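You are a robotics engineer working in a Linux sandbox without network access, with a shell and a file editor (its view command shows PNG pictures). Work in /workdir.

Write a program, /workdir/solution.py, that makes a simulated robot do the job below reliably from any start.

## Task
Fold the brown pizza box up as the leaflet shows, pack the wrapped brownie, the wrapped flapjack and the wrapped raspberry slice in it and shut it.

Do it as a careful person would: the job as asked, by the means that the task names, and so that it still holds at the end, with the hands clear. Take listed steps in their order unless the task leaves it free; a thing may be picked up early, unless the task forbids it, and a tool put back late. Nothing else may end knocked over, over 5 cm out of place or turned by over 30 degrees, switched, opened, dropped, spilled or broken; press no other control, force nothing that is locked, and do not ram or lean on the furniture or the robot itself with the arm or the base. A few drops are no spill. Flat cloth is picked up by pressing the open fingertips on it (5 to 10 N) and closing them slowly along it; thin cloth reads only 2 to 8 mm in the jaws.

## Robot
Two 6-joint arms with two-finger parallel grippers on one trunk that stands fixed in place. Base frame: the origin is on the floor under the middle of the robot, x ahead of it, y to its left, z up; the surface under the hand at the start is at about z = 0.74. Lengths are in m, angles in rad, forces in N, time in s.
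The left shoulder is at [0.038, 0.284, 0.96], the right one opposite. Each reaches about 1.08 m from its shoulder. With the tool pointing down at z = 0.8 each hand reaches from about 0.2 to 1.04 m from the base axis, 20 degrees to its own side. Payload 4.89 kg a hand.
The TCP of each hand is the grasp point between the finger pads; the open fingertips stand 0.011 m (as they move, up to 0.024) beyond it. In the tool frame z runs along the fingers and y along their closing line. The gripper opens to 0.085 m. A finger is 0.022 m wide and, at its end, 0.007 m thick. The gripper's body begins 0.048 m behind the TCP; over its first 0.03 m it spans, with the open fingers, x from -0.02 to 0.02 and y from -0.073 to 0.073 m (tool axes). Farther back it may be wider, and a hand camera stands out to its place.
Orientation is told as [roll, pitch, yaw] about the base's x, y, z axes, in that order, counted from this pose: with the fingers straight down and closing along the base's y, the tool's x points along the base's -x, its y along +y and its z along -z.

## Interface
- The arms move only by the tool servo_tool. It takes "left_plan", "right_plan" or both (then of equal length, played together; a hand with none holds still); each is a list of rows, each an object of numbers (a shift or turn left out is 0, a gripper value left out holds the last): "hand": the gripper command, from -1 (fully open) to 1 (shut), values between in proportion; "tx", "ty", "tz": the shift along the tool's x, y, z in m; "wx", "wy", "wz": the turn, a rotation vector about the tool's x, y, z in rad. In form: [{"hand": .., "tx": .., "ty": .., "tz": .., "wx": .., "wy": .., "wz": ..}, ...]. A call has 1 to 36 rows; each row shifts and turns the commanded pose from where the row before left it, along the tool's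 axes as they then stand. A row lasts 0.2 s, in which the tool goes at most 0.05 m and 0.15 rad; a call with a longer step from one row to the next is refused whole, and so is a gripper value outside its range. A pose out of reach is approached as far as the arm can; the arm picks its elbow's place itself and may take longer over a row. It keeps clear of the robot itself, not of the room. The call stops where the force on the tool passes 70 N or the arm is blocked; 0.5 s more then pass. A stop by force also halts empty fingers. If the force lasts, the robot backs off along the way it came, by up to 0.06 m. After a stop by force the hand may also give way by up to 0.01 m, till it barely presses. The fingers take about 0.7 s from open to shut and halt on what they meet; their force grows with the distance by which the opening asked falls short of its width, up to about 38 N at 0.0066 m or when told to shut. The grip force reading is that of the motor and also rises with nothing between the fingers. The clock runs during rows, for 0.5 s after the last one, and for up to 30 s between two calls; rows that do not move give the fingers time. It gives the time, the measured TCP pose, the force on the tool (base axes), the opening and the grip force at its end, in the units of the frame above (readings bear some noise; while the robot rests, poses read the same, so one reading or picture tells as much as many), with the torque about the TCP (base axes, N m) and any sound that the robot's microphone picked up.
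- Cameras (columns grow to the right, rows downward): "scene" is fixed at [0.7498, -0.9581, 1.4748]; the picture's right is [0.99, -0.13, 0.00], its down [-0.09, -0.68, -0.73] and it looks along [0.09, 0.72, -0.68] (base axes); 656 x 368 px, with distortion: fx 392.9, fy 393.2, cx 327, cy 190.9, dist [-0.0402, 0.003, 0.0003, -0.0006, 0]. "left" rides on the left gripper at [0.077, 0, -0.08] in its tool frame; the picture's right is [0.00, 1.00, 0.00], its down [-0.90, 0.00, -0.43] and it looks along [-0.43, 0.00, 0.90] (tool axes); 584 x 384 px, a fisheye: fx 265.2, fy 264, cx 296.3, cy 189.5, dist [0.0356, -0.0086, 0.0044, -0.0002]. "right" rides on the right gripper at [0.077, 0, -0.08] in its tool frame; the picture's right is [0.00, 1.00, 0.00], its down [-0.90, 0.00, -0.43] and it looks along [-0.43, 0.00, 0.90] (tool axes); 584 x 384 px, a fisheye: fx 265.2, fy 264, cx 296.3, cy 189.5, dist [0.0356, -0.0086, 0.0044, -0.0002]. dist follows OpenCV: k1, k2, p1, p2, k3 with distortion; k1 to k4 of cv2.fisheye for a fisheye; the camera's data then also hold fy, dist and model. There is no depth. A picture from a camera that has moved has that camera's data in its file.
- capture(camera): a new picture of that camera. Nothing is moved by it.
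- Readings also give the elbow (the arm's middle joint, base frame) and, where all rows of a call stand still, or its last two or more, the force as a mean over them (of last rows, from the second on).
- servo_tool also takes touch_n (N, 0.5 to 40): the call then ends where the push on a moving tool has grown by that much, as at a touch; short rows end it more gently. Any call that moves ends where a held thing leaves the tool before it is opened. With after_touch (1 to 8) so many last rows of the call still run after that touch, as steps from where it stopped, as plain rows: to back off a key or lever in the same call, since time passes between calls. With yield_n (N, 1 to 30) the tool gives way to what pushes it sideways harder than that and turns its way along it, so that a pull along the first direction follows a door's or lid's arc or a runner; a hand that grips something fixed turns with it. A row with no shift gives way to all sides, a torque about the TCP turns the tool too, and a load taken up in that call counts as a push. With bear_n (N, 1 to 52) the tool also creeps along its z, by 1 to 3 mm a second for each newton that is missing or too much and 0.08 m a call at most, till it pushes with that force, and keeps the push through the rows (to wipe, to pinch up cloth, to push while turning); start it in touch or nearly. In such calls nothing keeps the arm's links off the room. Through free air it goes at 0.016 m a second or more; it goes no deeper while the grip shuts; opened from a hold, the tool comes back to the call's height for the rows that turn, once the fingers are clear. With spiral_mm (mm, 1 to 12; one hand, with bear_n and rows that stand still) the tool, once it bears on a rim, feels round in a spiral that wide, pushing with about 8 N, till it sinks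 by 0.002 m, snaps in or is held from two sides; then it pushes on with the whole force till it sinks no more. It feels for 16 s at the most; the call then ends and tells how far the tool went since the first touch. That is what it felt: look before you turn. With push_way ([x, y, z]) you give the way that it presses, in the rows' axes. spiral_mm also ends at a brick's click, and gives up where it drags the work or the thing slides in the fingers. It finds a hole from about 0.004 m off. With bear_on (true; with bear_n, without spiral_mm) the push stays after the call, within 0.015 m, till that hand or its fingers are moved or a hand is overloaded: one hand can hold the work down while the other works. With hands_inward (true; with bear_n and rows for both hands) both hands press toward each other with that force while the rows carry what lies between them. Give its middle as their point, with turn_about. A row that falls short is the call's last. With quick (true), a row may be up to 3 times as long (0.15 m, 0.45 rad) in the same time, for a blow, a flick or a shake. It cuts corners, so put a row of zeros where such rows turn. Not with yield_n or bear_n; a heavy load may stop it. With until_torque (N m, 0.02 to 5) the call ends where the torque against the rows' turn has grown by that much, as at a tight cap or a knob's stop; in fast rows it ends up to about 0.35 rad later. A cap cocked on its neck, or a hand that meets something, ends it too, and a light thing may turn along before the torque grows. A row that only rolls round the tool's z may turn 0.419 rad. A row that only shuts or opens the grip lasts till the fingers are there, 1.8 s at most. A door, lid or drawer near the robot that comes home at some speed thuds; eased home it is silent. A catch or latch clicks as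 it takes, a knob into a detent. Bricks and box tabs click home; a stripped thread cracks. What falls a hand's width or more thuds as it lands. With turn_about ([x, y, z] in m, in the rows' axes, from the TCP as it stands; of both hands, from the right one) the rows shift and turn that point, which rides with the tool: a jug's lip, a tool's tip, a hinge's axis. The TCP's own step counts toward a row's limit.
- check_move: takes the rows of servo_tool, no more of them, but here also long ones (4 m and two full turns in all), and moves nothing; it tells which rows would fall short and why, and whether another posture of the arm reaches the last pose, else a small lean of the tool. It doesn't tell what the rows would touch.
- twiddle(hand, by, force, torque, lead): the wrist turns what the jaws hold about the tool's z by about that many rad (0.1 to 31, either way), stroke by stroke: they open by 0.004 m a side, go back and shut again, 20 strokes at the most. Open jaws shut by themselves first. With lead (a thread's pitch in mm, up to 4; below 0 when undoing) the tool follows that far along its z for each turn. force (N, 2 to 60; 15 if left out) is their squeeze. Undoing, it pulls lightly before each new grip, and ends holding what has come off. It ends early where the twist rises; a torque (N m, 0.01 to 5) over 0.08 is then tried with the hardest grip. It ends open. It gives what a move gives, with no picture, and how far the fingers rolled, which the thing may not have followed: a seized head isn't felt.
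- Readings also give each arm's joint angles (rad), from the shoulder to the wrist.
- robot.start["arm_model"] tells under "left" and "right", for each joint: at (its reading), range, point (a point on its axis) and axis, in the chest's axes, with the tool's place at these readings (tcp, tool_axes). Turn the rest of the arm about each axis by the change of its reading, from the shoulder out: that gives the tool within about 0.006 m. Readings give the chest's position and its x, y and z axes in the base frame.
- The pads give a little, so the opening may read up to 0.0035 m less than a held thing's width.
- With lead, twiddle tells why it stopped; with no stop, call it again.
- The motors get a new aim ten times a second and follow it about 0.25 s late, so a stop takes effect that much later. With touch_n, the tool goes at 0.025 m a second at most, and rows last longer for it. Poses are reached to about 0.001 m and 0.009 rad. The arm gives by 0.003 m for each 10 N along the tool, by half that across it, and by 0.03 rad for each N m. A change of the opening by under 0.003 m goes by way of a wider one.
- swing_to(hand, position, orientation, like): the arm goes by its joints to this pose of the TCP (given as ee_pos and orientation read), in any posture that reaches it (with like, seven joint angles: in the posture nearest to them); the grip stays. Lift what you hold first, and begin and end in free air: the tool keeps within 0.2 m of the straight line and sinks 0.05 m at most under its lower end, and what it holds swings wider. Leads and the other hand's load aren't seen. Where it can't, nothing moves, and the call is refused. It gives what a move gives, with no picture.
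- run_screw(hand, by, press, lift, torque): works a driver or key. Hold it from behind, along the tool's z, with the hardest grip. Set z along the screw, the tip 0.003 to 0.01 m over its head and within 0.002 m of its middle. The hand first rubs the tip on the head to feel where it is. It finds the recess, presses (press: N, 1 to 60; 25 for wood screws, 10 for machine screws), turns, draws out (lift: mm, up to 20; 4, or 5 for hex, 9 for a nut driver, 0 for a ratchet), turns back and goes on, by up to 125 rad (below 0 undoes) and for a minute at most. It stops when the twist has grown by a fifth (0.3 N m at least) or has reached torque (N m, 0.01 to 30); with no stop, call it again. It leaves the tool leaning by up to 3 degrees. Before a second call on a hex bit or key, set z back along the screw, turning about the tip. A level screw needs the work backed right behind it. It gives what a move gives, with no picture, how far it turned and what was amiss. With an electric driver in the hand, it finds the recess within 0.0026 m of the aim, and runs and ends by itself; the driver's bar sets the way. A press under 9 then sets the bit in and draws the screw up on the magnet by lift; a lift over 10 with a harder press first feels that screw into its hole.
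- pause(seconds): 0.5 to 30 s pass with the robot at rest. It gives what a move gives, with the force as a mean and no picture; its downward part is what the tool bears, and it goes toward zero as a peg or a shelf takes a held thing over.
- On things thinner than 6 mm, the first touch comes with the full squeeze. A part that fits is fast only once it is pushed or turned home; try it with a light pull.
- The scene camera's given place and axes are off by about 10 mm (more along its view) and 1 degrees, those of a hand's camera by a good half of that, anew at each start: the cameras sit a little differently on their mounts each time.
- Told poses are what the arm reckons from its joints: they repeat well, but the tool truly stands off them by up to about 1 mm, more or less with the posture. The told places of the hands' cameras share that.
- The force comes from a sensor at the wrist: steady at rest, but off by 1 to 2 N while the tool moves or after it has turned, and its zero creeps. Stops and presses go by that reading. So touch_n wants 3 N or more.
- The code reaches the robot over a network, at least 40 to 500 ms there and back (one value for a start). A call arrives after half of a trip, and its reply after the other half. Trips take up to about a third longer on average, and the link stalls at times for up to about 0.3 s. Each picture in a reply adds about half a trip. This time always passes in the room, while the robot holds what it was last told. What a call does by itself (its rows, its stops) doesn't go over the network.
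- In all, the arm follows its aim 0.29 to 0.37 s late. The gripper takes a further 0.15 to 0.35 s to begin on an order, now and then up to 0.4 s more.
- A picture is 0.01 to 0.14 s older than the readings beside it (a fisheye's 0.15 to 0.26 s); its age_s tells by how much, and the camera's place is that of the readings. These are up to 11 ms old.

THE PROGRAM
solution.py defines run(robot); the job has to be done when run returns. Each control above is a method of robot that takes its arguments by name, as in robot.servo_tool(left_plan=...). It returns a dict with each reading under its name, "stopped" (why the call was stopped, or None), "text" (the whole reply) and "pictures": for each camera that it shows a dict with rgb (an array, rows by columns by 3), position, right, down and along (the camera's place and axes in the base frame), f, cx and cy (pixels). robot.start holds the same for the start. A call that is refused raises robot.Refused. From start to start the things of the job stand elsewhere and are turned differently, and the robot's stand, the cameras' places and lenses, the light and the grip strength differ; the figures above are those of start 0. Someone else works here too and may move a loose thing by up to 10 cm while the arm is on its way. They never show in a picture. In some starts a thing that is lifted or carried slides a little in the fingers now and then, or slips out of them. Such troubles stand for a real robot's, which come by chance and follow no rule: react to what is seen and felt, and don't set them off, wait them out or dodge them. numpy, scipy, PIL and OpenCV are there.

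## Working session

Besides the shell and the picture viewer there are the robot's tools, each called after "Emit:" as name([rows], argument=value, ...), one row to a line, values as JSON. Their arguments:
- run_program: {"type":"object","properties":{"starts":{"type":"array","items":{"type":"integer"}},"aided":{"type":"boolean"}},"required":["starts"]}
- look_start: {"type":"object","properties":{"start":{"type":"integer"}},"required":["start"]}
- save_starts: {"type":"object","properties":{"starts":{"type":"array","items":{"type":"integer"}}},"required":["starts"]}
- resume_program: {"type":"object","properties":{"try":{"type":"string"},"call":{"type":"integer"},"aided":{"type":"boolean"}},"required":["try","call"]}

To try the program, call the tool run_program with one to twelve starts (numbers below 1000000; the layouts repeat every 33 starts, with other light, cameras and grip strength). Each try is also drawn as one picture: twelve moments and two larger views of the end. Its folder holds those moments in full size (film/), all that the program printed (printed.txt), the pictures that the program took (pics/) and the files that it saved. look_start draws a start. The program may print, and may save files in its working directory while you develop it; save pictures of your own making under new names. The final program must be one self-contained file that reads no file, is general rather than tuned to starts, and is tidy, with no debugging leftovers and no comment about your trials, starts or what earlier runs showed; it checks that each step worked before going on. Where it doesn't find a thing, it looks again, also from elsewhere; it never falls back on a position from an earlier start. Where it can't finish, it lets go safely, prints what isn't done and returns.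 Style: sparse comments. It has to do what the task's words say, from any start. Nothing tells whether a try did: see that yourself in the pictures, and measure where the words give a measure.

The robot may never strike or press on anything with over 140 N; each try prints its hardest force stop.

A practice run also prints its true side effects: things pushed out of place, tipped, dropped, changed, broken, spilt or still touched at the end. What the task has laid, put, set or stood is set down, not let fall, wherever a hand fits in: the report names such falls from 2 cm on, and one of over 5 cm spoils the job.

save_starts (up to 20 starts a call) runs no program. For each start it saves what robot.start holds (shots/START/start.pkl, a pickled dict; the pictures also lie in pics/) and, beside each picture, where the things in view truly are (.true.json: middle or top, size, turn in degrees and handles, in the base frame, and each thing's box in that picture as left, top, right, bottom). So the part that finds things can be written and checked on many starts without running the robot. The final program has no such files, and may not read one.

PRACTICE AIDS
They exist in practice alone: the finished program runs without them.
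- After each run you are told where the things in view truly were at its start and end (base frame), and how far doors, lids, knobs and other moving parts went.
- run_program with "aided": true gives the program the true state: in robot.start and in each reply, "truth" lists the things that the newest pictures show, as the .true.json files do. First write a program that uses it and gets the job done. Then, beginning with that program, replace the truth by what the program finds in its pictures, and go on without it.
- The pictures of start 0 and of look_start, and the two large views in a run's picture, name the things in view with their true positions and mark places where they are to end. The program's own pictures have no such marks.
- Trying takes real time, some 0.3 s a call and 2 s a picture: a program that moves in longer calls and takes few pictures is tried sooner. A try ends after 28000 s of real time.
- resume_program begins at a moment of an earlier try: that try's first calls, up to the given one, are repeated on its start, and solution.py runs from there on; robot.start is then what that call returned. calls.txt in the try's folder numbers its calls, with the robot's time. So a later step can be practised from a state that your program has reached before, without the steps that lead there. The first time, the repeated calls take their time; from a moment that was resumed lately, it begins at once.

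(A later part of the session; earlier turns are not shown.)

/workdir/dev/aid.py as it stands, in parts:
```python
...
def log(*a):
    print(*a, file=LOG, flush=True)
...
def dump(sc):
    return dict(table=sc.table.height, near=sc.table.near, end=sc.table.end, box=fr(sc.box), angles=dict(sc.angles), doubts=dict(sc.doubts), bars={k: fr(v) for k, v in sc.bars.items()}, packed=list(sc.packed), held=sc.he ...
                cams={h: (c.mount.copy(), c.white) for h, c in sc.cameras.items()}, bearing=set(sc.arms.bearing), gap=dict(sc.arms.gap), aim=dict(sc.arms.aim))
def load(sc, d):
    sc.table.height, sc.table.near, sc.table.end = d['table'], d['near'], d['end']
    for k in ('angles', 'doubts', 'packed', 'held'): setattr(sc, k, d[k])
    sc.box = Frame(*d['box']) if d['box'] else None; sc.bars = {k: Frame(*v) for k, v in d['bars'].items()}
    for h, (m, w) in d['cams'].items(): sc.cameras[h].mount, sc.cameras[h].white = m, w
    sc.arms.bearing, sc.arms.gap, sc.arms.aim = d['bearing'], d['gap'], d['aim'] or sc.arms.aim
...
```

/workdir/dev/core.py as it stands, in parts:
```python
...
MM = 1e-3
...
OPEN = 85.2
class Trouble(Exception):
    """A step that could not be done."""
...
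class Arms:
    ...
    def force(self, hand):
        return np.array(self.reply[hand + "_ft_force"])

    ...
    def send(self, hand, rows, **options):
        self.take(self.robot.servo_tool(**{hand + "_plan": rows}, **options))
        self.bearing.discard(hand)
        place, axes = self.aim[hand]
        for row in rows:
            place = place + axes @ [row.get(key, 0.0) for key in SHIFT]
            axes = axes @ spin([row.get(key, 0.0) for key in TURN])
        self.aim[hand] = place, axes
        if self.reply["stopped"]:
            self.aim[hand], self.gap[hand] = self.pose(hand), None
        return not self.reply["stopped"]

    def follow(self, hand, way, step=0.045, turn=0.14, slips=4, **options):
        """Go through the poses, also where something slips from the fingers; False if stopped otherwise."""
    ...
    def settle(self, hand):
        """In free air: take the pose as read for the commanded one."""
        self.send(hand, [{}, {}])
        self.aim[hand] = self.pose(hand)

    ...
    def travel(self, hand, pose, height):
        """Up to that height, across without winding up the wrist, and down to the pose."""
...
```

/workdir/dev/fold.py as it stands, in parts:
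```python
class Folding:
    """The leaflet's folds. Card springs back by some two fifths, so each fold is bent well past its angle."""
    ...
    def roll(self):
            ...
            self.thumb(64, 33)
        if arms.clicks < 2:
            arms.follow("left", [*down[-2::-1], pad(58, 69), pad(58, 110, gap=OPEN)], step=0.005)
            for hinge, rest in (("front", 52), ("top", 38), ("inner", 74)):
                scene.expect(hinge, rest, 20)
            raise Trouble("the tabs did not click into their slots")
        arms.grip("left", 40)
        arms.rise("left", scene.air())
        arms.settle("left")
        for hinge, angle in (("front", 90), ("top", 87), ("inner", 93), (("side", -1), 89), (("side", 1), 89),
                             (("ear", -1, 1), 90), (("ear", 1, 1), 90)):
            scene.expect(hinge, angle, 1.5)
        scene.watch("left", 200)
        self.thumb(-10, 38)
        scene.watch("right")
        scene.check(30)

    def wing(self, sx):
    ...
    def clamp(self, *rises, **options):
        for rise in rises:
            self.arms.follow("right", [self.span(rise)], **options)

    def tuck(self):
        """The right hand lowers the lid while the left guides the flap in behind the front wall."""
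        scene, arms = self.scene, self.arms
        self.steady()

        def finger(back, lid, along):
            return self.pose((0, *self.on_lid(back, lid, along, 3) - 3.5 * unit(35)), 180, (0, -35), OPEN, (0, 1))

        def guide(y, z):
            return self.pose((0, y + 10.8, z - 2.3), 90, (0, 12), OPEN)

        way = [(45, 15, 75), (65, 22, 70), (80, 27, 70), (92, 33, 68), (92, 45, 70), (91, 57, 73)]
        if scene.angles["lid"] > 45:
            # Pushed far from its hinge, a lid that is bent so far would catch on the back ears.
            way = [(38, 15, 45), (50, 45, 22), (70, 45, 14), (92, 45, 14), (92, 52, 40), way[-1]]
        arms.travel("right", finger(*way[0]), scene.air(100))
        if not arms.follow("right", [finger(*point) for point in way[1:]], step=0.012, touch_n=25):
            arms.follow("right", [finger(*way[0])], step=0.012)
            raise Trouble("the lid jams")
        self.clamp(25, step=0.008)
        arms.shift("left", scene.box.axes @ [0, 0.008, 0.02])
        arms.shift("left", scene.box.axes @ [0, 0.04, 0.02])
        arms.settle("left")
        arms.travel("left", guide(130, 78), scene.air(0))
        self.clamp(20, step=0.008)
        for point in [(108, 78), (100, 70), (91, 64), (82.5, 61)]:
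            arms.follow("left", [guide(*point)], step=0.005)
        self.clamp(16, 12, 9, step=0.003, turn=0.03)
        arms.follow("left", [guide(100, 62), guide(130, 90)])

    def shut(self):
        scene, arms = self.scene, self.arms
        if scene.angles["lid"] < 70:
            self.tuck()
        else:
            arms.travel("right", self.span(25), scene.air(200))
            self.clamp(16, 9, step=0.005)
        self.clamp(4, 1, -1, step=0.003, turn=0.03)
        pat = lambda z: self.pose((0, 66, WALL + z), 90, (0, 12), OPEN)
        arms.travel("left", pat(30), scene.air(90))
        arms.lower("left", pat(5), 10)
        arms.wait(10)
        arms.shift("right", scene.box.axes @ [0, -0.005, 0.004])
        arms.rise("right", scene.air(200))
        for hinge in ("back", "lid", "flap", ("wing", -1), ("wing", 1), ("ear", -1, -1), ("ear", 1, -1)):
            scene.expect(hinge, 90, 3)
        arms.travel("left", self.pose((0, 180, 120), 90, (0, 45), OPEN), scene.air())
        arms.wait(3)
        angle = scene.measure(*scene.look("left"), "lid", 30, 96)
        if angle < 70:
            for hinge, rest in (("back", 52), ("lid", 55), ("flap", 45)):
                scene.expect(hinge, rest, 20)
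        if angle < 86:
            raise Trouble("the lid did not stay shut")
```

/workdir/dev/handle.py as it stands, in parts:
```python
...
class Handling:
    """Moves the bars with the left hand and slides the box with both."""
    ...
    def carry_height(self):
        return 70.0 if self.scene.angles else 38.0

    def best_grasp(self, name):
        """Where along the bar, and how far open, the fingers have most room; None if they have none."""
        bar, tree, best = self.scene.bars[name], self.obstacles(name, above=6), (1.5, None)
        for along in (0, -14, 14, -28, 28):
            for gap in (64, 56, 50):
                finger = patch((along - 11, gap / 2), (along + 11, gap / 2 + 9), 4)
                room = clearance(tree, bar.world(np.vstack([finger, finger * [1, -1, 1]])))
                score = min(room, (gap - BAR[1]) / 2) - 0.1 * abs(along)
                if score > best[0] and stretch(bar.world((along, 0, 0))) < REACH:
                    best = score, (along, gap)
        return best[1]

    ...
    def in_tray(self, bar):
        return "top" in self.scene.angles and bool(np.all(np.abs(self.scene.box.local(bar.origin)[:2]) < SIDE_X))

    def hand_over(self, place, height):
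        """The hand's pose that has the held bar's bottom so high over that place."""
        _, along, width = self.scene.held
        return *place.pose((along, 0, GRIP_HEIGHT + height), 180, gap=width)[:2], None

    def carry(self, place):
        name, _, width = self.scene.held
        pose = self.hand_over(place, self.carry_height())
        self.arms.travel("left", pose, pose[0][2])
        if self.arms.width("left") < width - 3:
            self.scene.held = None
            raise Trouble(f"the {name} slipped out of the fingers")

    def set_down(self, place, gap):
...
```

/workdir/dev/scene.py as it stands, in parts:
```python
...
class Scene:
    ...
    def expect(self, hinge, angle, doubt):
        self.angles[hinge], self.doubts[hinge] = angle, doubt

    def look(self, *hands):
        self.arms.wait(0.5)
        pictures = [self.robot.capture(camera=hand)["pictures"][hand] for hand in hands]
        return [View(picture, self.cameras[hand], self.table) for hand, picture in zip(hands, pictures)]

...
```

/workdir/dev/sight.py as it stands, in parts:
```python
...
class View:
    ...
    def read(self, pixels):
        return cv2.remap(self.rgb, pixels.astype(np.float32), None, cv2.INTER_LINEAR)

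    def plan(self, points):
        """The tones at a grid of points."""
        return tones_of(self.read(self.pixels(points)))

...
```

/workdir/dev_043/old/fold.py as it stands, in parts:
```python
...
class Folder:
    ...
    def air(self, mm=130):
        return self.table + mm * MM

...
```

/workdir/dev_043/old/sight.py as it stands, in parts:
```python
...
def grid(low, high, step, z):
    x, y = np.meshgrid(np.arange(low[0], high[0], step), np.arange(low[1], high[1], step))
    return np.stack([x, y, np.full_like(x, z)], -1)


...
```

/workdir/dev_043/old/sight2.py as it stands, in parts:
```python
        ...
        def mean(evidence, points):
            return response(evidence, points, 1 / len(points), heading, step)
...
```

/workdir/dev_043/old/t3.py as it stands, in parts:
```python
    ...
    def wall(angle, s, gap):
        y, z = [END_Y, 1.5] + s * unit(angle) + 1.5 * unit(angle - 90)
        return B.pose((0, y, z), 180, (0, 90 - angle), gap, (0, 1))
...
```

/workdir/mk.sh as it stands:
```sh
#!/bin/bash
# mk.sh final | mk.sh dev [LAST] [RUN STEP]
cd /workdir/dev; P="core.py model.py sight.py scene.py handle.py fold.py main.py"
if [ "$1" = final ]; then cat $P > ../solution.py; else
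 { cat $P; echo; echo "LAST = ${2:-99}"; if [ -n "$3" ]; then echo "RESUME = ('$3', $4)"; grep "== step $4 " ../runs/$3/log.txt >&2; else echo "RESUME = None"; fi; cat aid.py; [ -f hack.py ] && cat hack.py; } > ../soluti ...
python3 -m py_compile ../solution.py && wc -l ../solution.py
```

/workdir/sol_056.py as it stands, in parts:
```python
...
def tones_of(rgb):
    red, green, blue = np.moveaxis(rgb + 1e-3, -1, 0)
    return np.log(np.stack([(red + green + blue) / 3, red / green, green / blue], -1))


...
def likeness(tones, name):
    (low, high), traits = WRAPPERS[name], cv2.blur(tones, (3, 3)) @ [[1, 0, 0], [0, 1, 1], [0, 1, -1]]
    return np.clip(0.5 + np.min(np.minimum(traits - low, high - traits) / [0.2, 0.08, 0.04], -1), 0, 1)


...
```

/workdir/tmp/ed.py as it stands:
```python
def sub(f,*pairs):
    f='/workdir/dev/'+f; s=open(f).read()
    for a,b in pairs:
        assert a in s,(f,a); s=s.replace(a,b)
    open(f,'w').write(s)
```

```bash
cd /workdir; cat > tmp/inhand2.py <<'E'
import sys,pickle,numpy as np
sys.path.insert(0,'/workdir')
from sol_056 import *
D=pickle.load(open('/workdir/tmp/inhand.pkl','rb'))
def meas(rgb,name,x,lift,w):
    tones=tones_of(rgb)
    colour=likeness(tones,name).mean(0)-0.5
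    label=np.percentile(likeness(tones+[lift,0,0],'label'),70,axis=0)-0.5
    S=np.arange(-62,63); d=np.abs(x-S[:,None])
    v=np.select([d<20,d<25,d<54,d<59],[w*label-colour,0,colour-label,0],-np.maximum(colour,0)*(d<75)).sum(1)
    b=S[v.argmax()]
    return b,v.max(),v[np.abs(S-b)>15].max()
x=np.arange(-50,104)
for lift,w in ((0,1),(0.3,1),(0.3,2),(0.5,2),(0.5,3)):
    errs=[];res=[]
    for tag,name,rgb,t in D:
        b,v,v2=meas(rgb[13:37,2:],name,x[2:],lift,w)
        res.append((tag,int(b),round(v),round(v2)))
        if t: errs.append(b-t[0][0])
    print(lift,w,np.round([np.mean(errs),np.std(errs),np.min(errs),np.max(errs)],1))
    print('  ',[r for r in res if abs(r[1])>17 or r[0] in('2025/461','2026/496','2031/535')]); print('  ',sorted(res,key=lambda r:r[2]-r[3])[:4])
E
python3 tmp/inhand2.py
```

```text
0 1 [ 2.2  1.3 -0.9  5.7]
   [('2025/461', -59, 37, 33), ('2026/496', -55, 41, 34), ('2027/548', 18, 61, 33), ('2031/535', -18, 67, 15), ('176/480', -26, 68, 22), ('523/636', 18, 96, 37)]
   [('2025/461', -59, 37, 33), ('2026/496', -55, 41, 34), ('2027/548', 18, 61, 33), ('2031/569', 16, 59, 30)]
0.3 1 [ 2.1  1.3 -0.9  5.7]
   [('2025/461', -58, 37, 34), ('2026/496', -55, 41, 34), ('2027/548', 18, 61, 33), ('2031/535', -18, 68, 14), ('176/480', -26, 68, 22), ('523/636', 18, 96, 37)]
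   [('2025/461', -58, 37, 34), ('2026/496', -55, 41, 34), ('2027/548', 18, 61, 33), ('2031/569', 16, 58, 29)]
0.3 2 [ 2.1  1.3 -0.9  5.7]
   [('2025/461', -58, 42, 20), ('2026/496', -55, 47, 20), ('2027/548', 18, 78, 41), ('2031/535', -18, 87, 20), ('176/480', -26, 88, 35), ('523/636', 18, 116, 42)]
   [('2025/461', -58, 42, 20), ('2026/496', -55, 47, 20), ('2027/548', 18, 78, 41), ('2031/569', 11, 77, 35)]
0.5 2 [ 2.1  1.3 -0.9  5.7]
   [('2025/461', -57, 42, 19), ('2026/496', -55, 47, 20), ('2027/548', 18, 78, 41), ('2031/535', -18, 86, 24), ('176/480', -26, 88, 35), ('523/636', 18, 116, 42)]
   [('2025/461', -57, 42, 19), ('2026/496', -55, 47, 20), ('2027/548', 18, 78, 41), ('2018/478', -8, 75, 32)]
0.5 3 [ 2.1  1.3 -0.9  5.7]
   [('2025/461', -57, 48, 6), ('2026/496', -55, 53, 5), ('2027/548', 18, 95, 50), ('2031/535', -18, 105, 32), ('176/480', -26, 107, 48), ('523/636', 18, 135, 46)]
   [('2025/461', -57, 48, 6), ('2027/548', 18, 95, 50), ('2026/496', -55, 53, 5), ('2018/478', -8, 95, 46)]
```

```bash
cd /workdir/tmp && python3 - <<'E'
from ed import sub
s=open('/workdir/dev/sight.py').read()
s+='''

def seat_of(view, name, place, axes):
    """How far along the tool's x the middle of the held bar is; None if its label and ends do not show."""
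    cells, seats = grid((-48, -11), (104, 12), 1.0, 11.0), np.arange(-62, 63)
    tones = view.plan(place + MM * cells @ axes.T)
    colour = likeness(tones, name).mean(0) - 0.5
    label = np.percentile(likeness(tones + [0.4, 0, 0], "label"), 70, axis=0) - 0.5
    off = np.abs(cells[0, :, 0] - seats[:, None])
    zones = [off < 20, off < 25, off < 54, off < 59, off < 75]
    score = np.select(zones, [3 * label - colour, 0, colour - label, 0, -np.maximum(colour, 0)]).sum(1)
    return float(seats[score.argmax()]) if score.max() > 25 else None
'''
open('/workdir/dev/sight.py','w').write(s)
sub('handle.py',
('''        name, _, width = self.scene.held
        pose = self.hand_over(place, self.carry_height())
        self.arms.travel("left", pose, pose[0][2])
        if self.arms.width("left") < width - 3:
            self.scene.held = None
            raise Trouble(f"the {name} slipped out of the fingers")
''','''        """Bring the held bar over that place, allowing for how it sits in the fingers."""
        scene, arms = self.scene, self.arms
        for _ in range(3):
            name, along, width = scene.held
            pose = self.hand_over(place, self.carry_height())
            arms.travel("left", pose, pose[0][2])
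            if arms.width("left") < width - 3:
                scene.held = None
                raise Trouble(f"the {name} slipped out of the fingers")
            seat = seat_of(scene.look("left")[0], name, *arms.pose("left"))
            if seat is None or abs(seat - along) < 8:
                return
            scene.held = name, seat, width
'''),
('''        for along in (0, -14, 14, -28, 28):
''','''        for along in (0, -14, 14, -28, 28) + (-42, 42) * self.in_tray(bar):
'''),
('- 0.1 * abs(along)','- 0.1 * min(abs(along), 30)'))
sub('core.py',
('''            self.aim[hand], self.gap[hand] = self.pose(hand), None
''','''            self.aim[hand], self.gap[hand] = self.pose(hand), None
            for named in re.findall(r"(left|right) hand", self.reply["stopped"]):
                self.aim[named] = self.pose(named)
'''))
sub('fold.py',
('''    def tuck(self):
''','''    def press_home(self):
        """Bring the lid down level; tells whether it went freely."""
        self.clamp(6, step=0.003, turn=0.03)
        zero = min(self.arms.force("right")[2], 4)
        self.clamp(3, 1, -1, step=0.003, turn=0.03)
        return self.arms.force("right")[2] - zero < 12

    def tuck(self):
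'''),
('''        arms.travel("right", finger(*way[0]), scene.air(100))
''','''        arms.travel("right", finger(*way[0]), scene.air(100))
        scene.expect("lid", 50, 20)
'''),
('''        arms.travel("left", guide(130, 78), scene.air(0))
        self.clamp(20, step=0.008)
        for point in [(108, 78), (100, 70), (91, 64), (82.5, 61)]:
            arms.follow("left", [guide(*point)], step=0.005)
        self.clamp(16, 12, 9, step=0.003, turn=0.03)
        arms.follow("left", [guide(100, 62), guide(130, 90)])
''','''        for inmost in (82, 80.5, 79):
            arms.travel("left", guide(130, 78), scene.air(0))
            self.clamp(20, step=0.008)
            for point in [(108, 78), (100, 70), (91, 64), (inmost, 61)]:
                arms.follow("left", [guide(*point)], step=0.005)
            self.clamp(16, 12, 9, 6, step=0.003, turn=0.03)
            arms.follow("left", [guide(100, 62), guide(130, 90)])
            if self.press_home():
                return
        raise Trouble("the flap does not go in")
'''),
('''            self.clamp(16, 9, step=0.005)
        self.clamp(4, 1, -1, step=0.003, turn=0.03)
''','''            self.clamp(16, 9, step=0.005)
            if not self.press_home():
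                scene.expect("lid", 55, 20)
                raise Trouble("the lid jams")
'''))
E
cd /workdir; grep -h -B1 "shut.travel L" runs/0{47,49,55,58}*/log.txt | grep "shut.clamp" | grep -o "F([^)]*)" | sed 's/.*,//; s/)//' | sort -n | uniq -c | tr '\n' ' '; sed -n 455,480p runs/057_start2026/calls.txt | awk '{printf "%s:%s:%s ", $1,$2,substr($4,1,3)}'
```

```text
      1 -0       2 0       3 1       4 2 455:797.9:ser 456:798.7:ser 457:799.8:pau 458:799.9:cap 459:801.0:ser 460:802.1:ser 461:803.1:ser 462:805.6:ser 463:806.4:ser 464:807.5:pau 465:807.6:cap 466:811.1:ser 467:812.1:pau 468:812.2:cap 469:813.7:ser 470:814.6:ser 471:815.6:pau 472:815.7:cap 473:818.4:ser 474:819.2:ser 475:820.3:pau 476:820.4:cap 477:824.1:ser 478:825.0:ser 479:826.2:ser 480:827.3:pau 
```

```bash
cd /workdir/tmp && python3 - <<'E'
from ed import sub
sub('fold.py',
('''        self.clamp(6, step=0.003, turn=0.03)
        zero = min(self.arms.force("right")[2], 4)
        self.clamp(3, 1, -1, step=0.003, turn=0.03)
        return self.arms.force("right")[2] - zero < 12
''','''        self.clamp(3, 1, -1, step=0.003, turn=0.03)
        return self.arms.force("right")[2] < 11
'''),
('''    def tuck(self):
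        """The right hand lowers the lid while the left guides the flap in behind the front wall."""
''','''    def swing(self):
        """The right hand pushes the lid over the tray and keeps it there, which frees the left."""
'''),
('''        def guide(y, z):
            return self.pose((0, y + 10.8, z - 2.3), 90, (0, 12), OPEN)

''',''),
('''        arms.settle("left")
        for inmost in (82, 80.5, 79):
            arms.travel("left", guide(130, 78), scene.air(0))
''','''        arms.settle("left")

    def tuck(self):
        """The right hand lowers the lid while the left guides the flap in behind the front wall."""
        arms = self.arms
        guide = lambda y, z: self.pose((0, y + 10.8, z - 2.3), 90, (0, 12), OPEN)
        for inmost in (82, 80.5, 79):
            arms.travel("left", guide(130, 78), self.scene.air(0))
'''),
('''            self.tuck()
''','''            self.swing()
            self.tuck()
'''))
E
cd /workdir; paste <(grep capture runs/057_start2026/calls.txt | cut -d' ' -f1) <(ls runs/057_start2026/pics | grep png | grep -v '^000' | sort -n) | grep -E "48[0-9]_|49[0-9]_|50[0-9]_" | tr '\n' ' '
python3 - <<'E'
import pickle
i,n,d=pickle.load(open('/workdir/runs/x2034/step18.pkl','rb'))
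d['bearing']=set(); d['angles']['lid']=50
pickle.dump((18,548,d),open('/workdir/runs/x2034/step18.pkl','wb'))
E
cat > dev/hack.py <<'E'
def swing(self):
    self.arms.settle('left'); log('   HACK press_home', self.press_home())
Folding.swing = swing
E
./mk.sh dev 99 x2034 18
```

```text
437	486_left.png 440	489_left.png 447	496_left.png 448	497_right.png 458	508_left.png 1555 ../solution.py== step 18 
```

Emit:
resume_program(try="runs/057_start2034", call=548, aided=true)

```text
start 2034: the program ran to its end; ended at 1141 s after 34 calls; force stops 0; side effects: none; picture: runs/062_start2034/film.png
truly, at the start (base frame, m): brown pizza box middle [0.797, -0.198, 0.741], turned 166.0 degrees; wrapped brownie middle [0.717, 0.139, 0.751], turned 139.0 degrees; brown pizza box inside top [0.796, -0.199, 0.743], turned 166.0 degrees; wrapped flapjack middle [0.824, 0.068, 0.751], turned -72.0 degrees; wrapped raspberry slice middle [0.853, 0.242, 0.751], turned 82.0 degrees; brown pizza box right back ear middle [0.653, -0.287, 0.741], turned to 0.0 degrees (shut 90.0, open 0.0); brown pizza box right lid wing middle [0.632, -0.406, 0.741], turned to 0.0 degrees (shut 90.0, open 0.0); brown pizza box lid middle [0.737, -0.43, 0.741], turned to 0.0 degrees (shut 90.0, open 0.0); brown pizza box back wall middle [0.766, -0.316, 0.741], turned to -0.0 degrees (shut 90.0, open 0.0); brown pizza box right side middle [0.683, -0.169, 0.741], turned to 0.0 degrees (shut 90.0, open 0.0); brown pizza box lid flap middle [0.709, -0.538, 0.741], turned to 0.0 degrees (shut 90.0, open 0.0); brown pizza box left lid wing middle [0.84, -0.46, 0.741], turned to 0.0 degrees (shut 90.0, open 0.0); brown pizza box left back ear middle [0.88, -0.345, 0.741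], turned to 0.0 degrees (shut 90.0, open 0.0); brown pizza box right front ear middle [0.714, -0.05, 0.741], turned to -0.0 degrees (shut 90.0, open 0.0); brown pizza box left side middle [0.91, -0.227, 0.741], turned to 0.0 degrees (shut 90.0, open 0.0); brown pizza box front wall middle [0.827, -0.079, 0.741], turned to -0.0 degrees (shut 90.0, open 0.0)
truly, at the end (base frame, m): brown pizza box middle [0.745, 0.001, 0.741], turned 180.0 degrees; brown pizza box wall top middle [0.745, 0.094, 0.792], turned to 92.0 degrees (shut 90.0, open 0.0); brown pizza box back wall middle [0.744, -0.097, 0.767], turned to 87.6 degrees (shut 90.0, open 0.0); brown pizza box front wall middle [0.745, 0.098, 0.767], turned to 89.4 degrees (shut 90.0, open 0.0); brown pizza box inner wall middle [0.745, 0.091, 0.767], turned to 87.2 degrees (shut 90.0, open 0.0)
truly, parts that move: brown pizza box right back ear turns from 90 (shut) to 0 (open) degrees: 0 at the start, 0 to 91.8 on the way, 89.5 at the end; brown pizza box right lid wing turns from 90 (shut) to 0 (open) degrees: 0 at the start, 0 to 90.5 on the way, 90.4 at the end; brown pizza box lid turns from 90 (shut) to 0 (open) degrees: 0 at the start, 0 to 93 on the way, 93 at the end; brown pizza box back wall turns from 90 (shut) to 0 (open) degrees: -0 at the start, -0 to 90.5 on the way, 87.6 at the end; brown pizza box right side turns from 90 (shut) to 0 (open) degrees: 0 at the start, 0 to 89.5 on the way, 89.5 at the end; brown pizza box lid flap turns from 90 (shut) to 0 (open) degrees: 0 at the start, 0 to 95.5 on the way, 86.7 at the end; brown pizza box left lid wing turns from 90 (shut) to 0 (open) degrees: 0 at the start, 0 to 93.2 on the way, 93.2 at the end; brown pizza box left back ear turns from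 90 (shut) to 0 (open) degrees: 0 at the start, 0 to 0 on the way, 0 at the end
The box is folded, packed and shut.
```

```bash
cd /workdir; rm dev/hack.py; cut -c1-170 runs/062*/log.txt | sed 's/ brow=[^ ]*//; s/ flap=[^ ]*//; s/ rasp=[^ ]*//' | head -40
```

```text
== step 18 shut the lid () call 549 real 0
#550 1079s shut.swing.settle L(-5.0,138.9,86.2) F(1,1,1) w85
#551 1080s swing.press_home.clamp R(-0.1,-57.3,48.0) F(0,-0,2) w86 box=(745,-1,741)0/t0 LID=85 FLAP=94
#552 1082s swing.press_home.clamp R(0.2,-56.7,46.1) F(-0,-1,2) w86 LID=87 FLAP=92
#553 1083s swing.press_home.clamp R(-0.2,-56.8,44.6) F(-1,0,2) w85 LID=90 FLAP=90
   HACK press_home True
#554 1084s shut.tuck.travel L(0.0,141.0,75.5) F(0,2,1) w85
#555 1086s shut.tuck.clamp R(0.1,-61.7,57.6) F(-0,-0,0) w85 box=(745,0,741)0/t0 BW=88 LID=93 RBE=90 FLAP=87
#556 1088s shut.tuck L(0.1,119.1,75.8) F(1,2,0) w85
#557 1089s shut.tuck L(0.1,110.6,67.5) F(0,1,1) w85
#558 1091s shut.tuck L(0.4,102.4,61.9) F(1,2,1) w85
#559 1092s shut.tuck L(-0.1,92.6,58.8) F(0,1,1) w85
#560 1094s shut.tuck.clamp R(-0.1,-60.4,55.5) F(-0,-0,0) w85 box=(745,1,741)0/t0
#561 1096s shut.tuck.clamp R(-0.2,-59.4,53.7) F(-0,0,-0) w85
#562 1097s shut.tuck.clamp R(-0.0,-58.4,51.9) F(-1,0,0) w85
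#563 1099s shut.tuck.clamp R(-1.1,-58.3,49.3) F(-1,0,0) w85
#564 1100s shut.tuck L(-0.4,140.6,87.7) F(0,2,0) w85
#565 1101s tuck.press_home.clamp R(-0.8,-57.5,47.9) F(-1,1,0) w85
#566 1102s tuck.press_home.clamp R(-0.7,-57.5,46.7) F(-1,0,-0) w85
#567 1104s tuck.press_home.clamp R(-0.7,-56.8,44.9) F(-1,1,0) w85
#568 1105s shut.travel L(-0.1,65.8,80.5) F(1,2,0) w85
#569 1107s shut.lower L(0.2,65.9,55.8) F(0,-0,-0) w85
#571 1119s shut.shift R(-0.2,-62.0,48.9) F(-1,1,-0) w85
#572 1121s shut.rise.shift R(-0.9,-61.3,188.7) F(-1,1,-1) w85
#573 1124s shut.travel L(0.7,179.7,119.7) F(-1,-2,-2) w85
#574 1124s shut.travel L(-0.5,180.2,120.3) F(-1,-2,-2) w85
#577 1130s shut.look p577_l
   angle lid 90.0 true 93.0
!! The box is folded, packed and shut.
#578 1131s let_go.rise.shift L(-0.6,179.8,192.1) F(-1,-1,-2) w85
#579 1133s let_go.settle L(-0.5,180.0,192.0) F(-1,-2,-2) w85
#580 1134s let_go.settle R(-0.7,-61.6,188.7) F(-1,1,0) w85
#581 1137s go.travel R(-239.6,-363.4,268.2) F(-1,1,-0) w85
#582 1141s go.travel L(-250.5,356.1,269.0) F(2,2,1) w85
END {'box': '(745,1,741)0/t0', 'brow': '(746,54,754)-180/t0', 'BW': '88', 'LID': '93', 'FLAP': '87', 'WT': '92', 'RBE': '90', 'FW': '89', 'IW': '87', 'LW': '93', 'RW': '9
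```

```bash
cd /workdir && mkdir -p runs/x2026 runs/y2026 && python3 - <<'E'
import pickle,json,sys,numpy as np
i,n,d=pickle.load(open('/workdir/runs/058_start2026/step15.pkl','rb'))
d['aim']=None; d['box']=(0.7505,-0.012,0.0,d['table']); d['gap']={'left':None,'right':85.2}
d['bars']['brownie']=(0.749,0.039,0,d['table']); d['bars']['flapjack']=(0.749,-0.013,0,d['table']); d['bars']['raspberry slice']=(0.9,0.2,0,d['table'])
pickle.dump((15,458,d),open('/workdir/runs/y2026/step15.pkl','wb'))
d['held']=('raspberry slice',0,38.5)
pickle.dump((15,445,d),open('/workdir/runs/x2026/step15.pkl','wb'))
E
grep -E "^44[2-8] |^45[6-8] " runs/057_start2026/calls.txt | tr '\n' ' '
cat > dev/hack.py <<'E'
run0 = run
def run(robot):
    global RESUME, LAST
    t = robot.start['t']
    if t > 1000:
        RESUME = 'x2034', 18; Folding.swing = lambda self: None
    else:
        held = 20 < robot.start['left_grip_width'] / MM < 46
        RESUME, LAST = ('x2026' if held else 'y2026', 15), 16
        pick, arrange, state = Handling.pick, Handling.arrange, {'first': True}
        def pick2(self, name):
            if state.pop('first', 0):
                if held: self.scene.held = name, 0, self.arms.width('left'); return
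                raise Trouble('HACK not seen')
            pick(self, name)
        Handling.pick = pick2
        Handling.arrange = lambda self, y: None if state else arrange(self, y)
    run0(robot)
E
./mk.sh dev
```

```text
442 778.2 s servo_tool 443 780.7 s servo_tool 444 783.8 s servo_tool 445 784.7 s servo_tool 446 785.7 s pause 447 785.8 s capture 448 785.9 s capture 456 798.7 s servo_tool 457 799.8 s pause 458 799.9 s capture 1570 ../solution.py
```

Emit:
resume_program(try="runs/057_start2034", call=552, aided=true)

```text
start 2034: the program ran to its end; ended at 1144 s after 33 calls; force stops 0; side effects: none; picture: runs/063_start2034/film.png
truly, at the start (base frame, m): brown pizza box middle [0.797, -0.198, 0.741], turned 166.0 degrees; wrapped brownie middle [0.717, 0.139, 0.751], turned 139.0 degrees; brown pizza box inside top [0.796, -0.199, 0.743], turned 166.0 degrees; wrapped flapjack middle [0.824, 0.068, 0.751], turned -72.0 degrees; wrapped raspberry slice middle [0.853, 0.242, 0.751], turned 82.0 degrees; brown pizza box right back ear middle [0.653, -0.287, 0.741], turned to 0.0 degrees (shut 90.0, open 0.0); brown pizza box right lid wing middle [0.632, -0.406, 0.741], turned to 0.0 degrees (shut 90.0, open 0.0); brown pizza box lid middle [0.737, -0.43, 0.741], turned to 0.0 degrees (shut 90.0, open 0.0); brown pizza box back wall middle [0.766, -0.316, 0.741], turned to -0.0 degrees (shut 90.0, open 0.0); brown pizza box right side middle [0.683, -0.169, 0.741], turned to 0.0 degrees (shut 90.0, open 0.0); brown pizza box lid flap middle [0.709, -0.538, 0.741], turned to 0.0 degrees (shut 90.0, open 0.0); brown pizza box left lid wing middle [0.84, -0.46, 0.741], turned to 0.0 degrees (shut 90.0, open 0.0); brown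 pizza box left back ear middle [0.88, -0.345, 0.741], turned to 0.0 degrees (shut 90.0, open 0.0); brown pizza box right front ear middle [0.714, -0.05, 0.741], turned to -0.0 degrees (shut 90.0, open 0.0); brown pizza box left side middle [0.91, -0.227, 0.741], turned to 0.0 degrees (shut 90.0, open 0.0); brown pizza box front wall middle [0.827, -0.079, 0.741], turned to -0.0 degrees (shut 90.0, open 0.0)
truly, at the end (base frame, m): brown pizza box middle [0.745, 0.0, 0.741], turned 179.0 degrees; brown pizza box wall top middle [0.745, 0.094, 0.792], turned to 91.7 degrees (shut 90.0, open 0.0); brown pizza box back wall middle [0.744, -0.097, 0.767], turned to 89.1 degrees (shut 90.0, open 0.0); brown pizza box front wall middle [0.745, 0.097, 0.767], turned to 89.4 degrees (shut 90.0, open 0.0); brown pizza box inner wall middle [0.745, 0.09, 0.767], turned to 87.5 degrees (shut 90.0, open 0.0)
truly, parts that move: brown pizza box right back ear turns from 90 (shut) to 0 (open) degrees: 0 at the start, 0 to 91.8 on the way, 89.5 at the end; brown pizza box right lid wing turns from 90 (shut) to 0 (open) degrees: 0 at the start, 0 to 90.5 on the way, 90.4 at the end; brown pizza box lid turns from 90 (shut) to 0 (open) degrees: 0 at the start, 0 to 92.9 on the way, 92.9 at the end; brown pizza box back wall turns from 90 (shut) to 0 (open) degrees: -0 at the start, -0 to 90.5 on the way, 89.1 at the end; brown pizza box right side turns from 90 (shut) to 0 (open) degrees: 0 at the start, 0 to 89.5 on the way, 89.5 at the end; brown pizza box lid flap turns from 90 (shut) to 0 (open) degrees: 0 at the start, 0 to 97.3 on the way, 87.1 at the end; brown pizza box left lid wing turns from 90 (shut) to 0 (open) degrees: 0 at the start, 0 to 93.2 on the way, 92.5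 at the end; brown pizza box left back ear turns from 90 (shut) to 0 (open) degrees: 0 at the start, 0 to 0 on the way, 0 at the end
The box is folded, packed and shut.
```

Emit:
resume_program(try="runs/057_start2026", call=445, aided=true)

```text
start 2026: the program ran to its end; ended at 819 s after 29 calls; force stops 0; side effects: none; picture: runs/064_start2026/film.png
truly, at the start (base frame, m): brown pizza box middle [0.77, -0.15, 0.741], turned 174.0 degrees; wrapped brownie middle [0.662, 0.227, 0.751], turned -92.0 degrees; brown pizza box inside top [0.77, -0.152, 0.743], turned 174.0 degrees; wrapped flapjack middle [0.823, 0.178, 0.751], turned -174.0 degrees; wrapped raspberry slice middle [1.022, 0.149, 0.751], turned 116.0 degrees; brown pizza box right side middle [0.654, -0.137, 0.741], turned to 0.0 degrees (shut 90.0, open 0.0); brown pizza box right back ear middle [0.64, -0.258, 0.741], turned to 0.0 degrees (shut 90.0, open 0.0); brown pizza box right front ear middle [0.668, -0.016, 0.741], turned to -0.0 degrees (shut 90.0, open 0.0); brown pizza box right lid wing middle [0.637, -0.38, 0.741], turned to 0.0 degrees (shut 90.0, open 0.0); brown pizza box back wall middle [0.757, -0.272, 0.741], turned to -0.0 degrees (shut 90.0, open 0.0); brown pizza box front wall middle [0.784, -0.029, 0.741], turned to -0.0 degrees (shut 90.0, open 0.0); brown pizza box lid middle [0.744, -0.388, 0.741], turned to 0.0 degrees (shut 90.0, open 0.0); brown pizza box wall top middle [0.787, 0.0, 0.741], turned to -0.0 degrees (shut 90.0, open 0.0); brown pizza box inner wall middle [0.79, 0.028, 0.741], turned to 0.0 degrees (shut 90.0, open 0.0)
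truly, at the end (base frame, m): brown pizza box middle [0.744, -0.009, 0.741], turned 179.0 degrees; wrapped brownie middle [0.744, 0.043, 0.754], turned 179.0 degrees; brown pizza box inside top [0.744, -0.011, 0.743], turned 179.0 degrees; wrapped flapjack middle [0.743, -0.013, 0.754], turned 176.0 degrees; wrapped raspberry slice middle [0.749, -0.065, 0.754], turned -179.0 degrees; brown pizza box right lid wing middle [0.655, -0.251, 0.762], turned to 92.8 degrees (shut 90.0, open 0.0); brown pizza box lid flap middle [0.74, -0.353, 0.758], turned to 51.5 degrees (shut 90.0, open 0.0); brown pizza box lid middle [0.741, -0.248, 0.742], turned to -0.0 degrees (shut 90.0, open 0.0); brown pizza box right back ear middle [0.679, -0.106, 0.767], turned to 81.9 degrees (shut 90.0, open 0.0); brown pizza box right front ear middle [0.683, 0.085, 0.767], turned to 89.6 degrees (shut 90.0, open 0.0); brown pizza box left lid wing middle [0.827, -0.253, 0.762], turned to 93.4 degrees (shut 90.0, open 0.0); brown pizza box wall top middle [0.745, 0.084, 0.792], turned to 93.0 degrees (shut 90.0, open 0.0); brown pizza box back wall middle [0.742, -0.131, 0.742], turned to 0.0 degrees (shut 90.0, open 0.0); brown pizza box front wall middle [0.745, 0.088, 0.767], turned to 89.5 degrees (shut 90.0, open 0.0); brown pizza box inner wall middle [0.745, 0.08, 0.767], turned to 86.2 degrees (shut 90.0, open 0.0)
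truly, parts that move: brown pizza box right side turns from 90 (shut) to 0 (open) degrees: 0 at the start, 0 to 142 on the way, 89.6 at the end; brown pizza box right back ear turns from 90 (shut) to 0 (open) degrees: 0 at the start, -16.4 to 153.6 on the way, 81.9 at the end; brown pizza box right front ear turns from 90 (shut) to 0 (open) degrees: -0 at the start, -16.4 to 154.4 on the way, 89.6 at the end; brown pizza box right lid wing turns from 90 (shut) to 0 (open) degrees: 0 at the start, 0 to 155.7 on the way, 92.8 at the end; brown pizza box back wall turns from 90 (shut) to 0 (open) degrees: -0 at the start, -1.2 to 0.5 on the way, 0 at the end; brown pizza box front wall turns from 90 (shut) to 0 (open) degrees: -0 at the start, -0.1 to 90.6 on the way, 89.5 at the end; brown pizza box lid turns from 90 (shut) to 0 (open) degrees: 0 at the start, -0.5 to 0.2 on the way, -0 at the end; brown pizza box wall top turns from 90 (shut) to 0 (open) degrees: -0 at the start, -0.2 to 95 on the way, 93 at the end
Not done: raise the lid, bend the lid over, shut the lid.
```

Emit:
resume_program(try="runs/057_start2026", call=458, aided=true)

```text
start 2026: the program ran to its end; ended at 1158 s after 267 calls; force stops 0; side effects: none; picture: runs/065_start2026/film.png
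truly, at the start (base frame, m): brown pizza box middle [0.77, -0.15, 0.741], turned 174.0 degrees; wrapped brownie middle [0.662, 0.227, 0.751], turned -92.0 degrees; brown pizza box inside top [0.77, -0.152, 0.743], turned 174.0 degrees; wrapped flapjack middle [0.823, 0.178, 0.751], turned -174.0 degrees; wrapped raspberry slice middle [1.022, 0.149, 0.751], turned 116.0 degrees; brown pizza box right side middle [0.654, -0.137, 0.741], turned to 0.0 degrees (shut 90.0, open 0.0); brown pizza box right back ear middle [0.64, -0.258, 0.741], turned to 0.0 degrees (shut 90.0, open 0.0); brown pizza box right front ear middle [0.668, -0.016, 0.741], turned to -0.0 degrees (shut 90.0, open 0.0); brown pizza box right lid wing middle [0.637, -0.38, 0.741], turned to 0.0 degrees (shut 90.0, open 0.0); brown pizza box back wall middle [0.757, -0.272, 0.741], turned to -0.0 degrees (shut 90.0, open 0.0); brown pizza box front wall middle [0.784, -0.029, 0.741], turned to -0.0 degrees (shut 90.0, open 0.0); brown pizza box lid middle [0.744, -0.388, 0.741], turned to 0.0 degrees (shut 90.0, open 0.0); brown pizza box wall top middle [0.787, 0.0, 0.741], turned to -0.0 degrees (shut 90.0, open 0.0); brown pizza box inner wall middle [0.79, 0.028, 0.741], turned to 0.0 degrees (shut 90.0, open 0.0)
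truly, at the end (base frame, m): brown pizza box middle [0.747, -0.011, 0.741], turned 180.0 degrees; wrapped brownie middle [0.747, 0.041, 0.754], turned -180.0 degrees; brown pizza box inside top [0.747, -0.013, 0.743], turned 180.0 degrees; wrapped flapjack middle [0.745, -0.011, 0.754], turned -179.0 degrees; wrapped raspberry slice middle [0.791, -0.067, 0.779], turned -180.0 degrees; brown pizza box right lid wing middle [0.661, -0.254, 0.762], turned to 92.8 degrees (shut 90.0, open 0.0); brown pizza box lid flap middle [0.746, -0.355, 0.758], turned to 51.6 degrees (shut 90.0, open 0.0); brown pizza box lid middle [0.747, -0.25, 0.742], turned to -0.1 degrees (shut 90.0, open 0.0); brown pizza box right back ear middle [0.684, -0.104, 0.767], turned to 90.0 degrees (shut 90.0, open 0.0); brown pizza box right front ear middle [0.685, 0.082, 0.767], turned to 89.6 degrees (shut 90.0, open 0.0); brown pizza box left lid wing middle [0.832, -0.254, 0.762], turned to 93.3 degrees (shut 90.0, open 0.0); brown pizza box wall top middle [0.747, 0.082, 0.792], turned to 92.5 degrees (shut 90.0, open 0.0); brown pizza box back wall middle [0.747, -0.133, 0.742], turned to 0.1 degrees (shut 90.0, open 0.0); brown pizza box front wall middle [0.747, 0.086, 0.767], turned to 89.5 degrees (shut 90.0, open 0.0)
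truly, parts that move: brown pizza box right side turns from 90 (shut) to 0 (open) degrees: 0 at the start, 0 to 89.6 on the way, 89.5 at the end; brown pizza box right back ear turns from 90 (shut) to 0 (open) degrees: 0 at the start, 0 to 90.1 on the way, 90 at the end; brown pizza box right front ear turns from 90 (shut) to 0 (open) degrees: -0 at the start, -0 to 89.6 on the way, 89.6 at the end; brown pizza box right lid wing turns from 90 (shut) to 0 (open) degrees: 0 at the start, 0 to 92.8 on the way, 92.8 at the end; brown pizza box back wall turns from 90 (shut) to 0 (open) degrees: -0 at the start, -0 to 0.3 on the way, 0.1 at the end; brown pizza box front wall turns from 90 (shut) to 0 (open) degrees: -0 at the start, -0 to 89.5 on the way, 89.5 at the end; brown pizza box lid turns from 90 (shut) to 0 (open) degrees: 0 at the start, -0.3 to 0 on the way, -0.1 at the end; brown pizza box wall top turns from 90 (shut) to 0 (open) degrees: -0 at the start, -0 to 93 on the way, 92.5 at the end
Could not pack the raspberry slice yet: HACK not seen.
Could not pack the raspberry slice yet: the left hand did not get to [ 0.823 -0.076  0.832].
Could not pack the raspberry slice yet: the raspberry slice could not be picked up.
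Could not pack the raspberry slice yet: the raspberry slice could not be picked up.
Could not pack the raspberry slice yet: the raspberry slice could not be picked up.
Not done: pack the raspberry slice, raise the lid, bend the lid over, shut the lid.
```

```bash
cd /workdir; mv dev/hack.py tmp/hack3.py; cut -c1-150 runs/063*/log.txt | sed 's/ brow=[^ ]*//; s/ flap=[^ ]*//; s/ rasp=[^ ]*//' | head -18; cut -c1-150 runs/064*/log.txt | grep -v "go\.\|let_go" | head -22; cut -c1-150 runs/065*/log.txt | grep -v "go\.\|let_go\|look p" | head -50
```

```text
== step 18 shut the lid () call 549 real 0
#550 1084s shut.tuck.travel L(0.2,141.1,75.8) F(0,2,1) w85
#551 1086s shut.tuck.clamp R(-0.1,-63.2,48.6) F(2,-1,4) w86 BW=87 LID=80 FLAP=90
#552 1088s shut.tuck L(0.2,118.9,75.6) F(0,2,0) w85 box=(744,-1,741)0/t0
#553 1089s shut.tuck L(1.0,111.1,67.8) F(0,1,0) w85
#554 1090s shut.tuck L(0.4,101.6,61.3) F(1,1,1) w85
#555 1092s shut.tuck L(0.8,93.3,57.7) F(1,4,-0) w85 FLAP=97 LID=81 RBE=91
#556 1093s shut.tuck.clamp R(-0.6,-61.3,46.9) F(0,-1,5) w86 LID=84 RBE=90
#557 1095s shut.tuck.clamp R(-0.4,-60.4,45.5) F(1,-2,7) w87 LID=86 RBE=89
#558 1096s shut.tuck.clamp R(-0.8,-59.7,44.5) F(-2,-3,8) w86 FLAP=94 LID=88
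#559 1097s shut.tuck.clamp R(-0.1,-59.9,42.9) F(1,-2,3) w86 box=(745,-1,741)0/t0 FLAP=89 BW=88 LID=90 LW=92
#560 1098s shut.tuck L(0.6,93.0,58.2) F(1,1,0) w85 BW=89 FLAP=87 LID=93 RBE=90 stop 1 (right hand): the held thing left the tool;  one
#561 1100s shut.tuck L(0.3,140.3,88.1) F(1,1,0) w85
#562 1102s tuck.press_home.clamp R(-0.1,-57.0,48.5) F(0,0,-0) w85 box=(745,0,741)0/t0 IW=88
#563 1104s tuck.press_home.clamp R(-0.4,-57.1,47.2) F(-1,0,-0) w85
#564 1105s tuck.press_home.clamp R(-1.2,-56.7,46.1) F(-1,1,0) w85
#565 1106s shut.travel L(0.4,65.5,81.3) F(1,2,0) w85 box=(745,0,741)-1/t0
#566 1108s shut.lower L(0.5,65.5,56.1) F(0,0,0) w85
== step 15 pack the raspberry slice ('raspberry slice',) call 446 real 0
#447 787s pack.watch.travel R(0.2,-200.1,189.8) F(-0,-2,3) w85 LW=93
#448 788s pack.carry.travel L(-0.6,-59.3,82.9) F(-1,4,-3) w40 rasp=(816,-70,823)-178/t0
#449 790s carry.look.wait rasp=(816,-69,823)-178/t0
#450 790s pack.carry.look p450_l
#451 791s pack.carry.travel L(-60.2,-59.3,83.0) F(-2,4,-4) w40 rasp=(756,-70,822)-178/t0
#453 792s pack.carry.look p453_l
#455 793s pack.check.look p455_l
#456 793s pack.check.look p456_r
   fit n2 (742.7,-7.1)-0.3 q0.90 s0.22 err [-1.3  1.9] 0.7
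#457 795s pack.carry.travel L(-60.6,-59.7,82.9) F(-1,3,-4) w40 rasp=(748,-65,822)-179/t0
#458 796s pack.carry.travel L(-60.2,-59.0,82.8) F(-1,3,-3) w40 rasp=(748,-64,822)-179/t0
#460 797s pack.carry.look p460_l
#461 801s pack.set_down.lower L(-58.8,-59.2,14.4) F(-1,1,2) w40 rasp=(749,-65,754)-179/t0 stop 15 (left hand): the force on the tool changed by as muc
#462 803s pack.set_down.grip L(-58.9,-59.1,15.2) F(-1,1,-0) w46 flap=(743,-13,754)176/t0 RBE=82
#463 804s set_down.rise.shift L(-59.4,-58.9,87.6) F(-1,0,-1) w46
#464 805s pack.set_down.settle L(-59.3,-59.0,87.5) F(-0,-0,-1) w46
#465 806s pack.travel L(0.4,-58.2,129.4) F(-1,0,-0) w85
#466 807s pack.travel L(-0.4,-59.0,130.7) F(-0,1,-1) w85
#468 808s pack.look p468_l
   bar rasp [751. -65.] 1 err [1.5 0.2] 0.4
== step 16 raise the lid () call 468 real 28
== step 15 pack the raspberry slice ('raspberry slice',) call 459 real 0
#460 802s pack.watch.travel R(-0.4,-199.9,190.0) F(-0,-3,4) w85 LW=93
!! Could not pack the raspberry slice yet: HACK not seen.
   fit n2 (743.0,-8.7)-0.1 q0.93 s0.19 err [-1.   0.3] 0.9
   bar rasp [819. -73.] -4 err [16.7 -7. ] -6.1
#489 843s pack.watch.travel R(-0.0,-200.4,189.9) F(0,-3,3) w85
#490 845s pick.draw.travel L(84.8,-68.6,74.1) F(1,-1,11) w0 rasp=(793,-67,794)-178/t13
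#491 846s draw.travel.settle L(84.9,-68.7,74.0) F(1,-1,10) w0
#492 847s pick.draw.travel L(82.2,-68.0,73.7) F(1,-1,18) w0 box=(745,-10,741)-1/t0 brow=(745,42,754)180/t0 flap=(743,-9,754)-179/t0 rasp=(788,-65,789)
#493 848s pick.draw.travel L(84.8,-68.1,73.1) F(2,1,26) w0 rasp=(788,-65,795)-180/t10
#494 849s draw.travel.settle L(84.7,-68.1,73.1) F(2,1,26) w0
#495 850s pick.draw.travel L(83.6,-68.1,73.0) F(4,1,32) w0 rasp=(786,-66,795)-180/t10 LS=92
#496 851s pick.draw.travel L(83.3,-68.2,72.9) F(4,4,39) w0 rasp=(786,-66,794)-180/t10
#497 852s draw.travel.settle L(83.3,-68.2,72.9) F(4,4,39) w0
!! Could not pack the raspberry slice yet: the left hand did not get to [ 0.823 -0.076  0.832].
   fit n2 (743.1,-9.0)-0.0 q0.93 s0.18 err [-1.9  1. ] 1.0
   bar rasp [801. -85.] 162 err [ 14.1 -19.7] -17.7
#511 872s pack.watch.travel R(1.2,-200.1,189.3) F(1,-2,2) w85
#512 872s pack.watch.travel R(-0.3,-200.7,189.5) F(0,-3,2) w85
#513 875s pick2.pick.travel L(44.5,-71.6,84.4) F(-0,-1,-0) w56
   bar rasp [801. -68.] -2 err [13.9 -3. ] -2.2
#516 879s pick.draw.travel L(61.3,-61.0,67.8) F(1,-2,1) w0
#517 880s pick.draw.lower L(61.2,-60.9,66.8) F(-0,1,0) w0 rasp=(787,-65,779)-180/t29 LS=91 stop 3 (left hand): the force on the tool changed by as muc
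#518 881s draw.rise.shift L(61.2,-60.9,85.7) F(-0,-1,-0) w0 rasp=(787,-65,780)-180/t29
#519 882s pick.draw.settle L(61.2,-60.9,85.6) F(-0,-1,0) w0
   bar rasp [803. -67.] -1 err [16.1 -1.8] -0.7
#523 889s pick.draw.travel L(63.5,-59.9,68.0) F(0,1,-0) w0 rasp=(787,-65,779)-180/t29
#524 890s pick.draw.lower L(63.4,-59.9,67.7) F(-0,-0,1) w0 stop 3 (left hand): the force on the tool changed by as much as was asked; 
#525 890s draw.rise.shift L(63.5,-59.6,85.4) F(0,-1,-1) w0
#526 892s pick.draw.settle L(63.6,-59.6,85.8) F(0,-1,-0) w0
   bar rasp [803. -66.] -0 err [16.3 -1.1] -0.2
#530 898s pick.draw.travel L(63.3,-59.4,67.7) F(-0,-1,0) w0
#531 899s pick.draw.lower L(63.4,-59.7,67.5) F(-0,0,1) w0 rasp=(788,-66,779)-180/t29 stop 3 (left hand): the force on the tool changed by as much as w
#532 900s draw.rise.shift L(63.5,-59.7,86.1) F(-0,-1,-0) w0
#533 901s pick.draw.settle L(63.6,-59.7,86.0) F(0,-0,-0) w0
   bar rasp [805. -66.] -0 err [16.9  0.2] -0.2
#537 908s pick.draw.travel L(64.7,-59.5,68.4) F(-1,1,2) w0
#538 908s pick.draw.travel L(65.5,-59.2,68.4) F(-2,-0,3) w0 box=(745,-10,741)0/t0 flap=(744,-10,754)-179/t0
#539 910s pick.draw.lower L(65.5,-59.1,68.2) F(0,0,1) w0 rasp=(789,-66,779)-180/t29 LS=90 stop 3 (left hand): the force on the tool changed by as much
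#540 910s draw.rise.shift L(65.4,-59.0,85.5) F(1,-0,-1) w0
#541 912s pick.draw.settle L(65.3,-59.0,85.7) F(2,-0,-0) w0
   bar rasp [806. -66.] -0 err [16.8 -0.3] -0.1
#545 919s pick.draw.travel L(66.7,-59.8,68.5) F(0,-0,2) w0
#546 920s pick.draw.lower L(66.8,-59.8,68.4) F(-1,1,1) w0 stop 2 (left hand): the force on the tool changed by as much as was asked; 
#547 921s draw.rise.shift L(66.8,-59.7,87.1) F(0,0,-0) w0
#548 922s pick.draw.settle L(66.7,-59.7,87.0) F(-0,0,-0) w0
   bar rasp [806. -68.] -2 err [16.7 -2.2] -1.9
#552 928s pick.draw.travel L(66.8,-62.2,68.3) F(-1,1,3) w0 brow=(746,42,754)180/t0 rasp=(790,-66,779)-180/t29
#553 930s pick.draw.lower L(66.7,-62.2,68.2) F(-2,0,1) w0 box=(746,-10,741)0/t0 LS=89 stop 3 (left hand): the force on the tool changed by as much as 
#554 930s draw.rise.shift L(66.8,-62.0,85.1) F(1,-1,-1) w0
```

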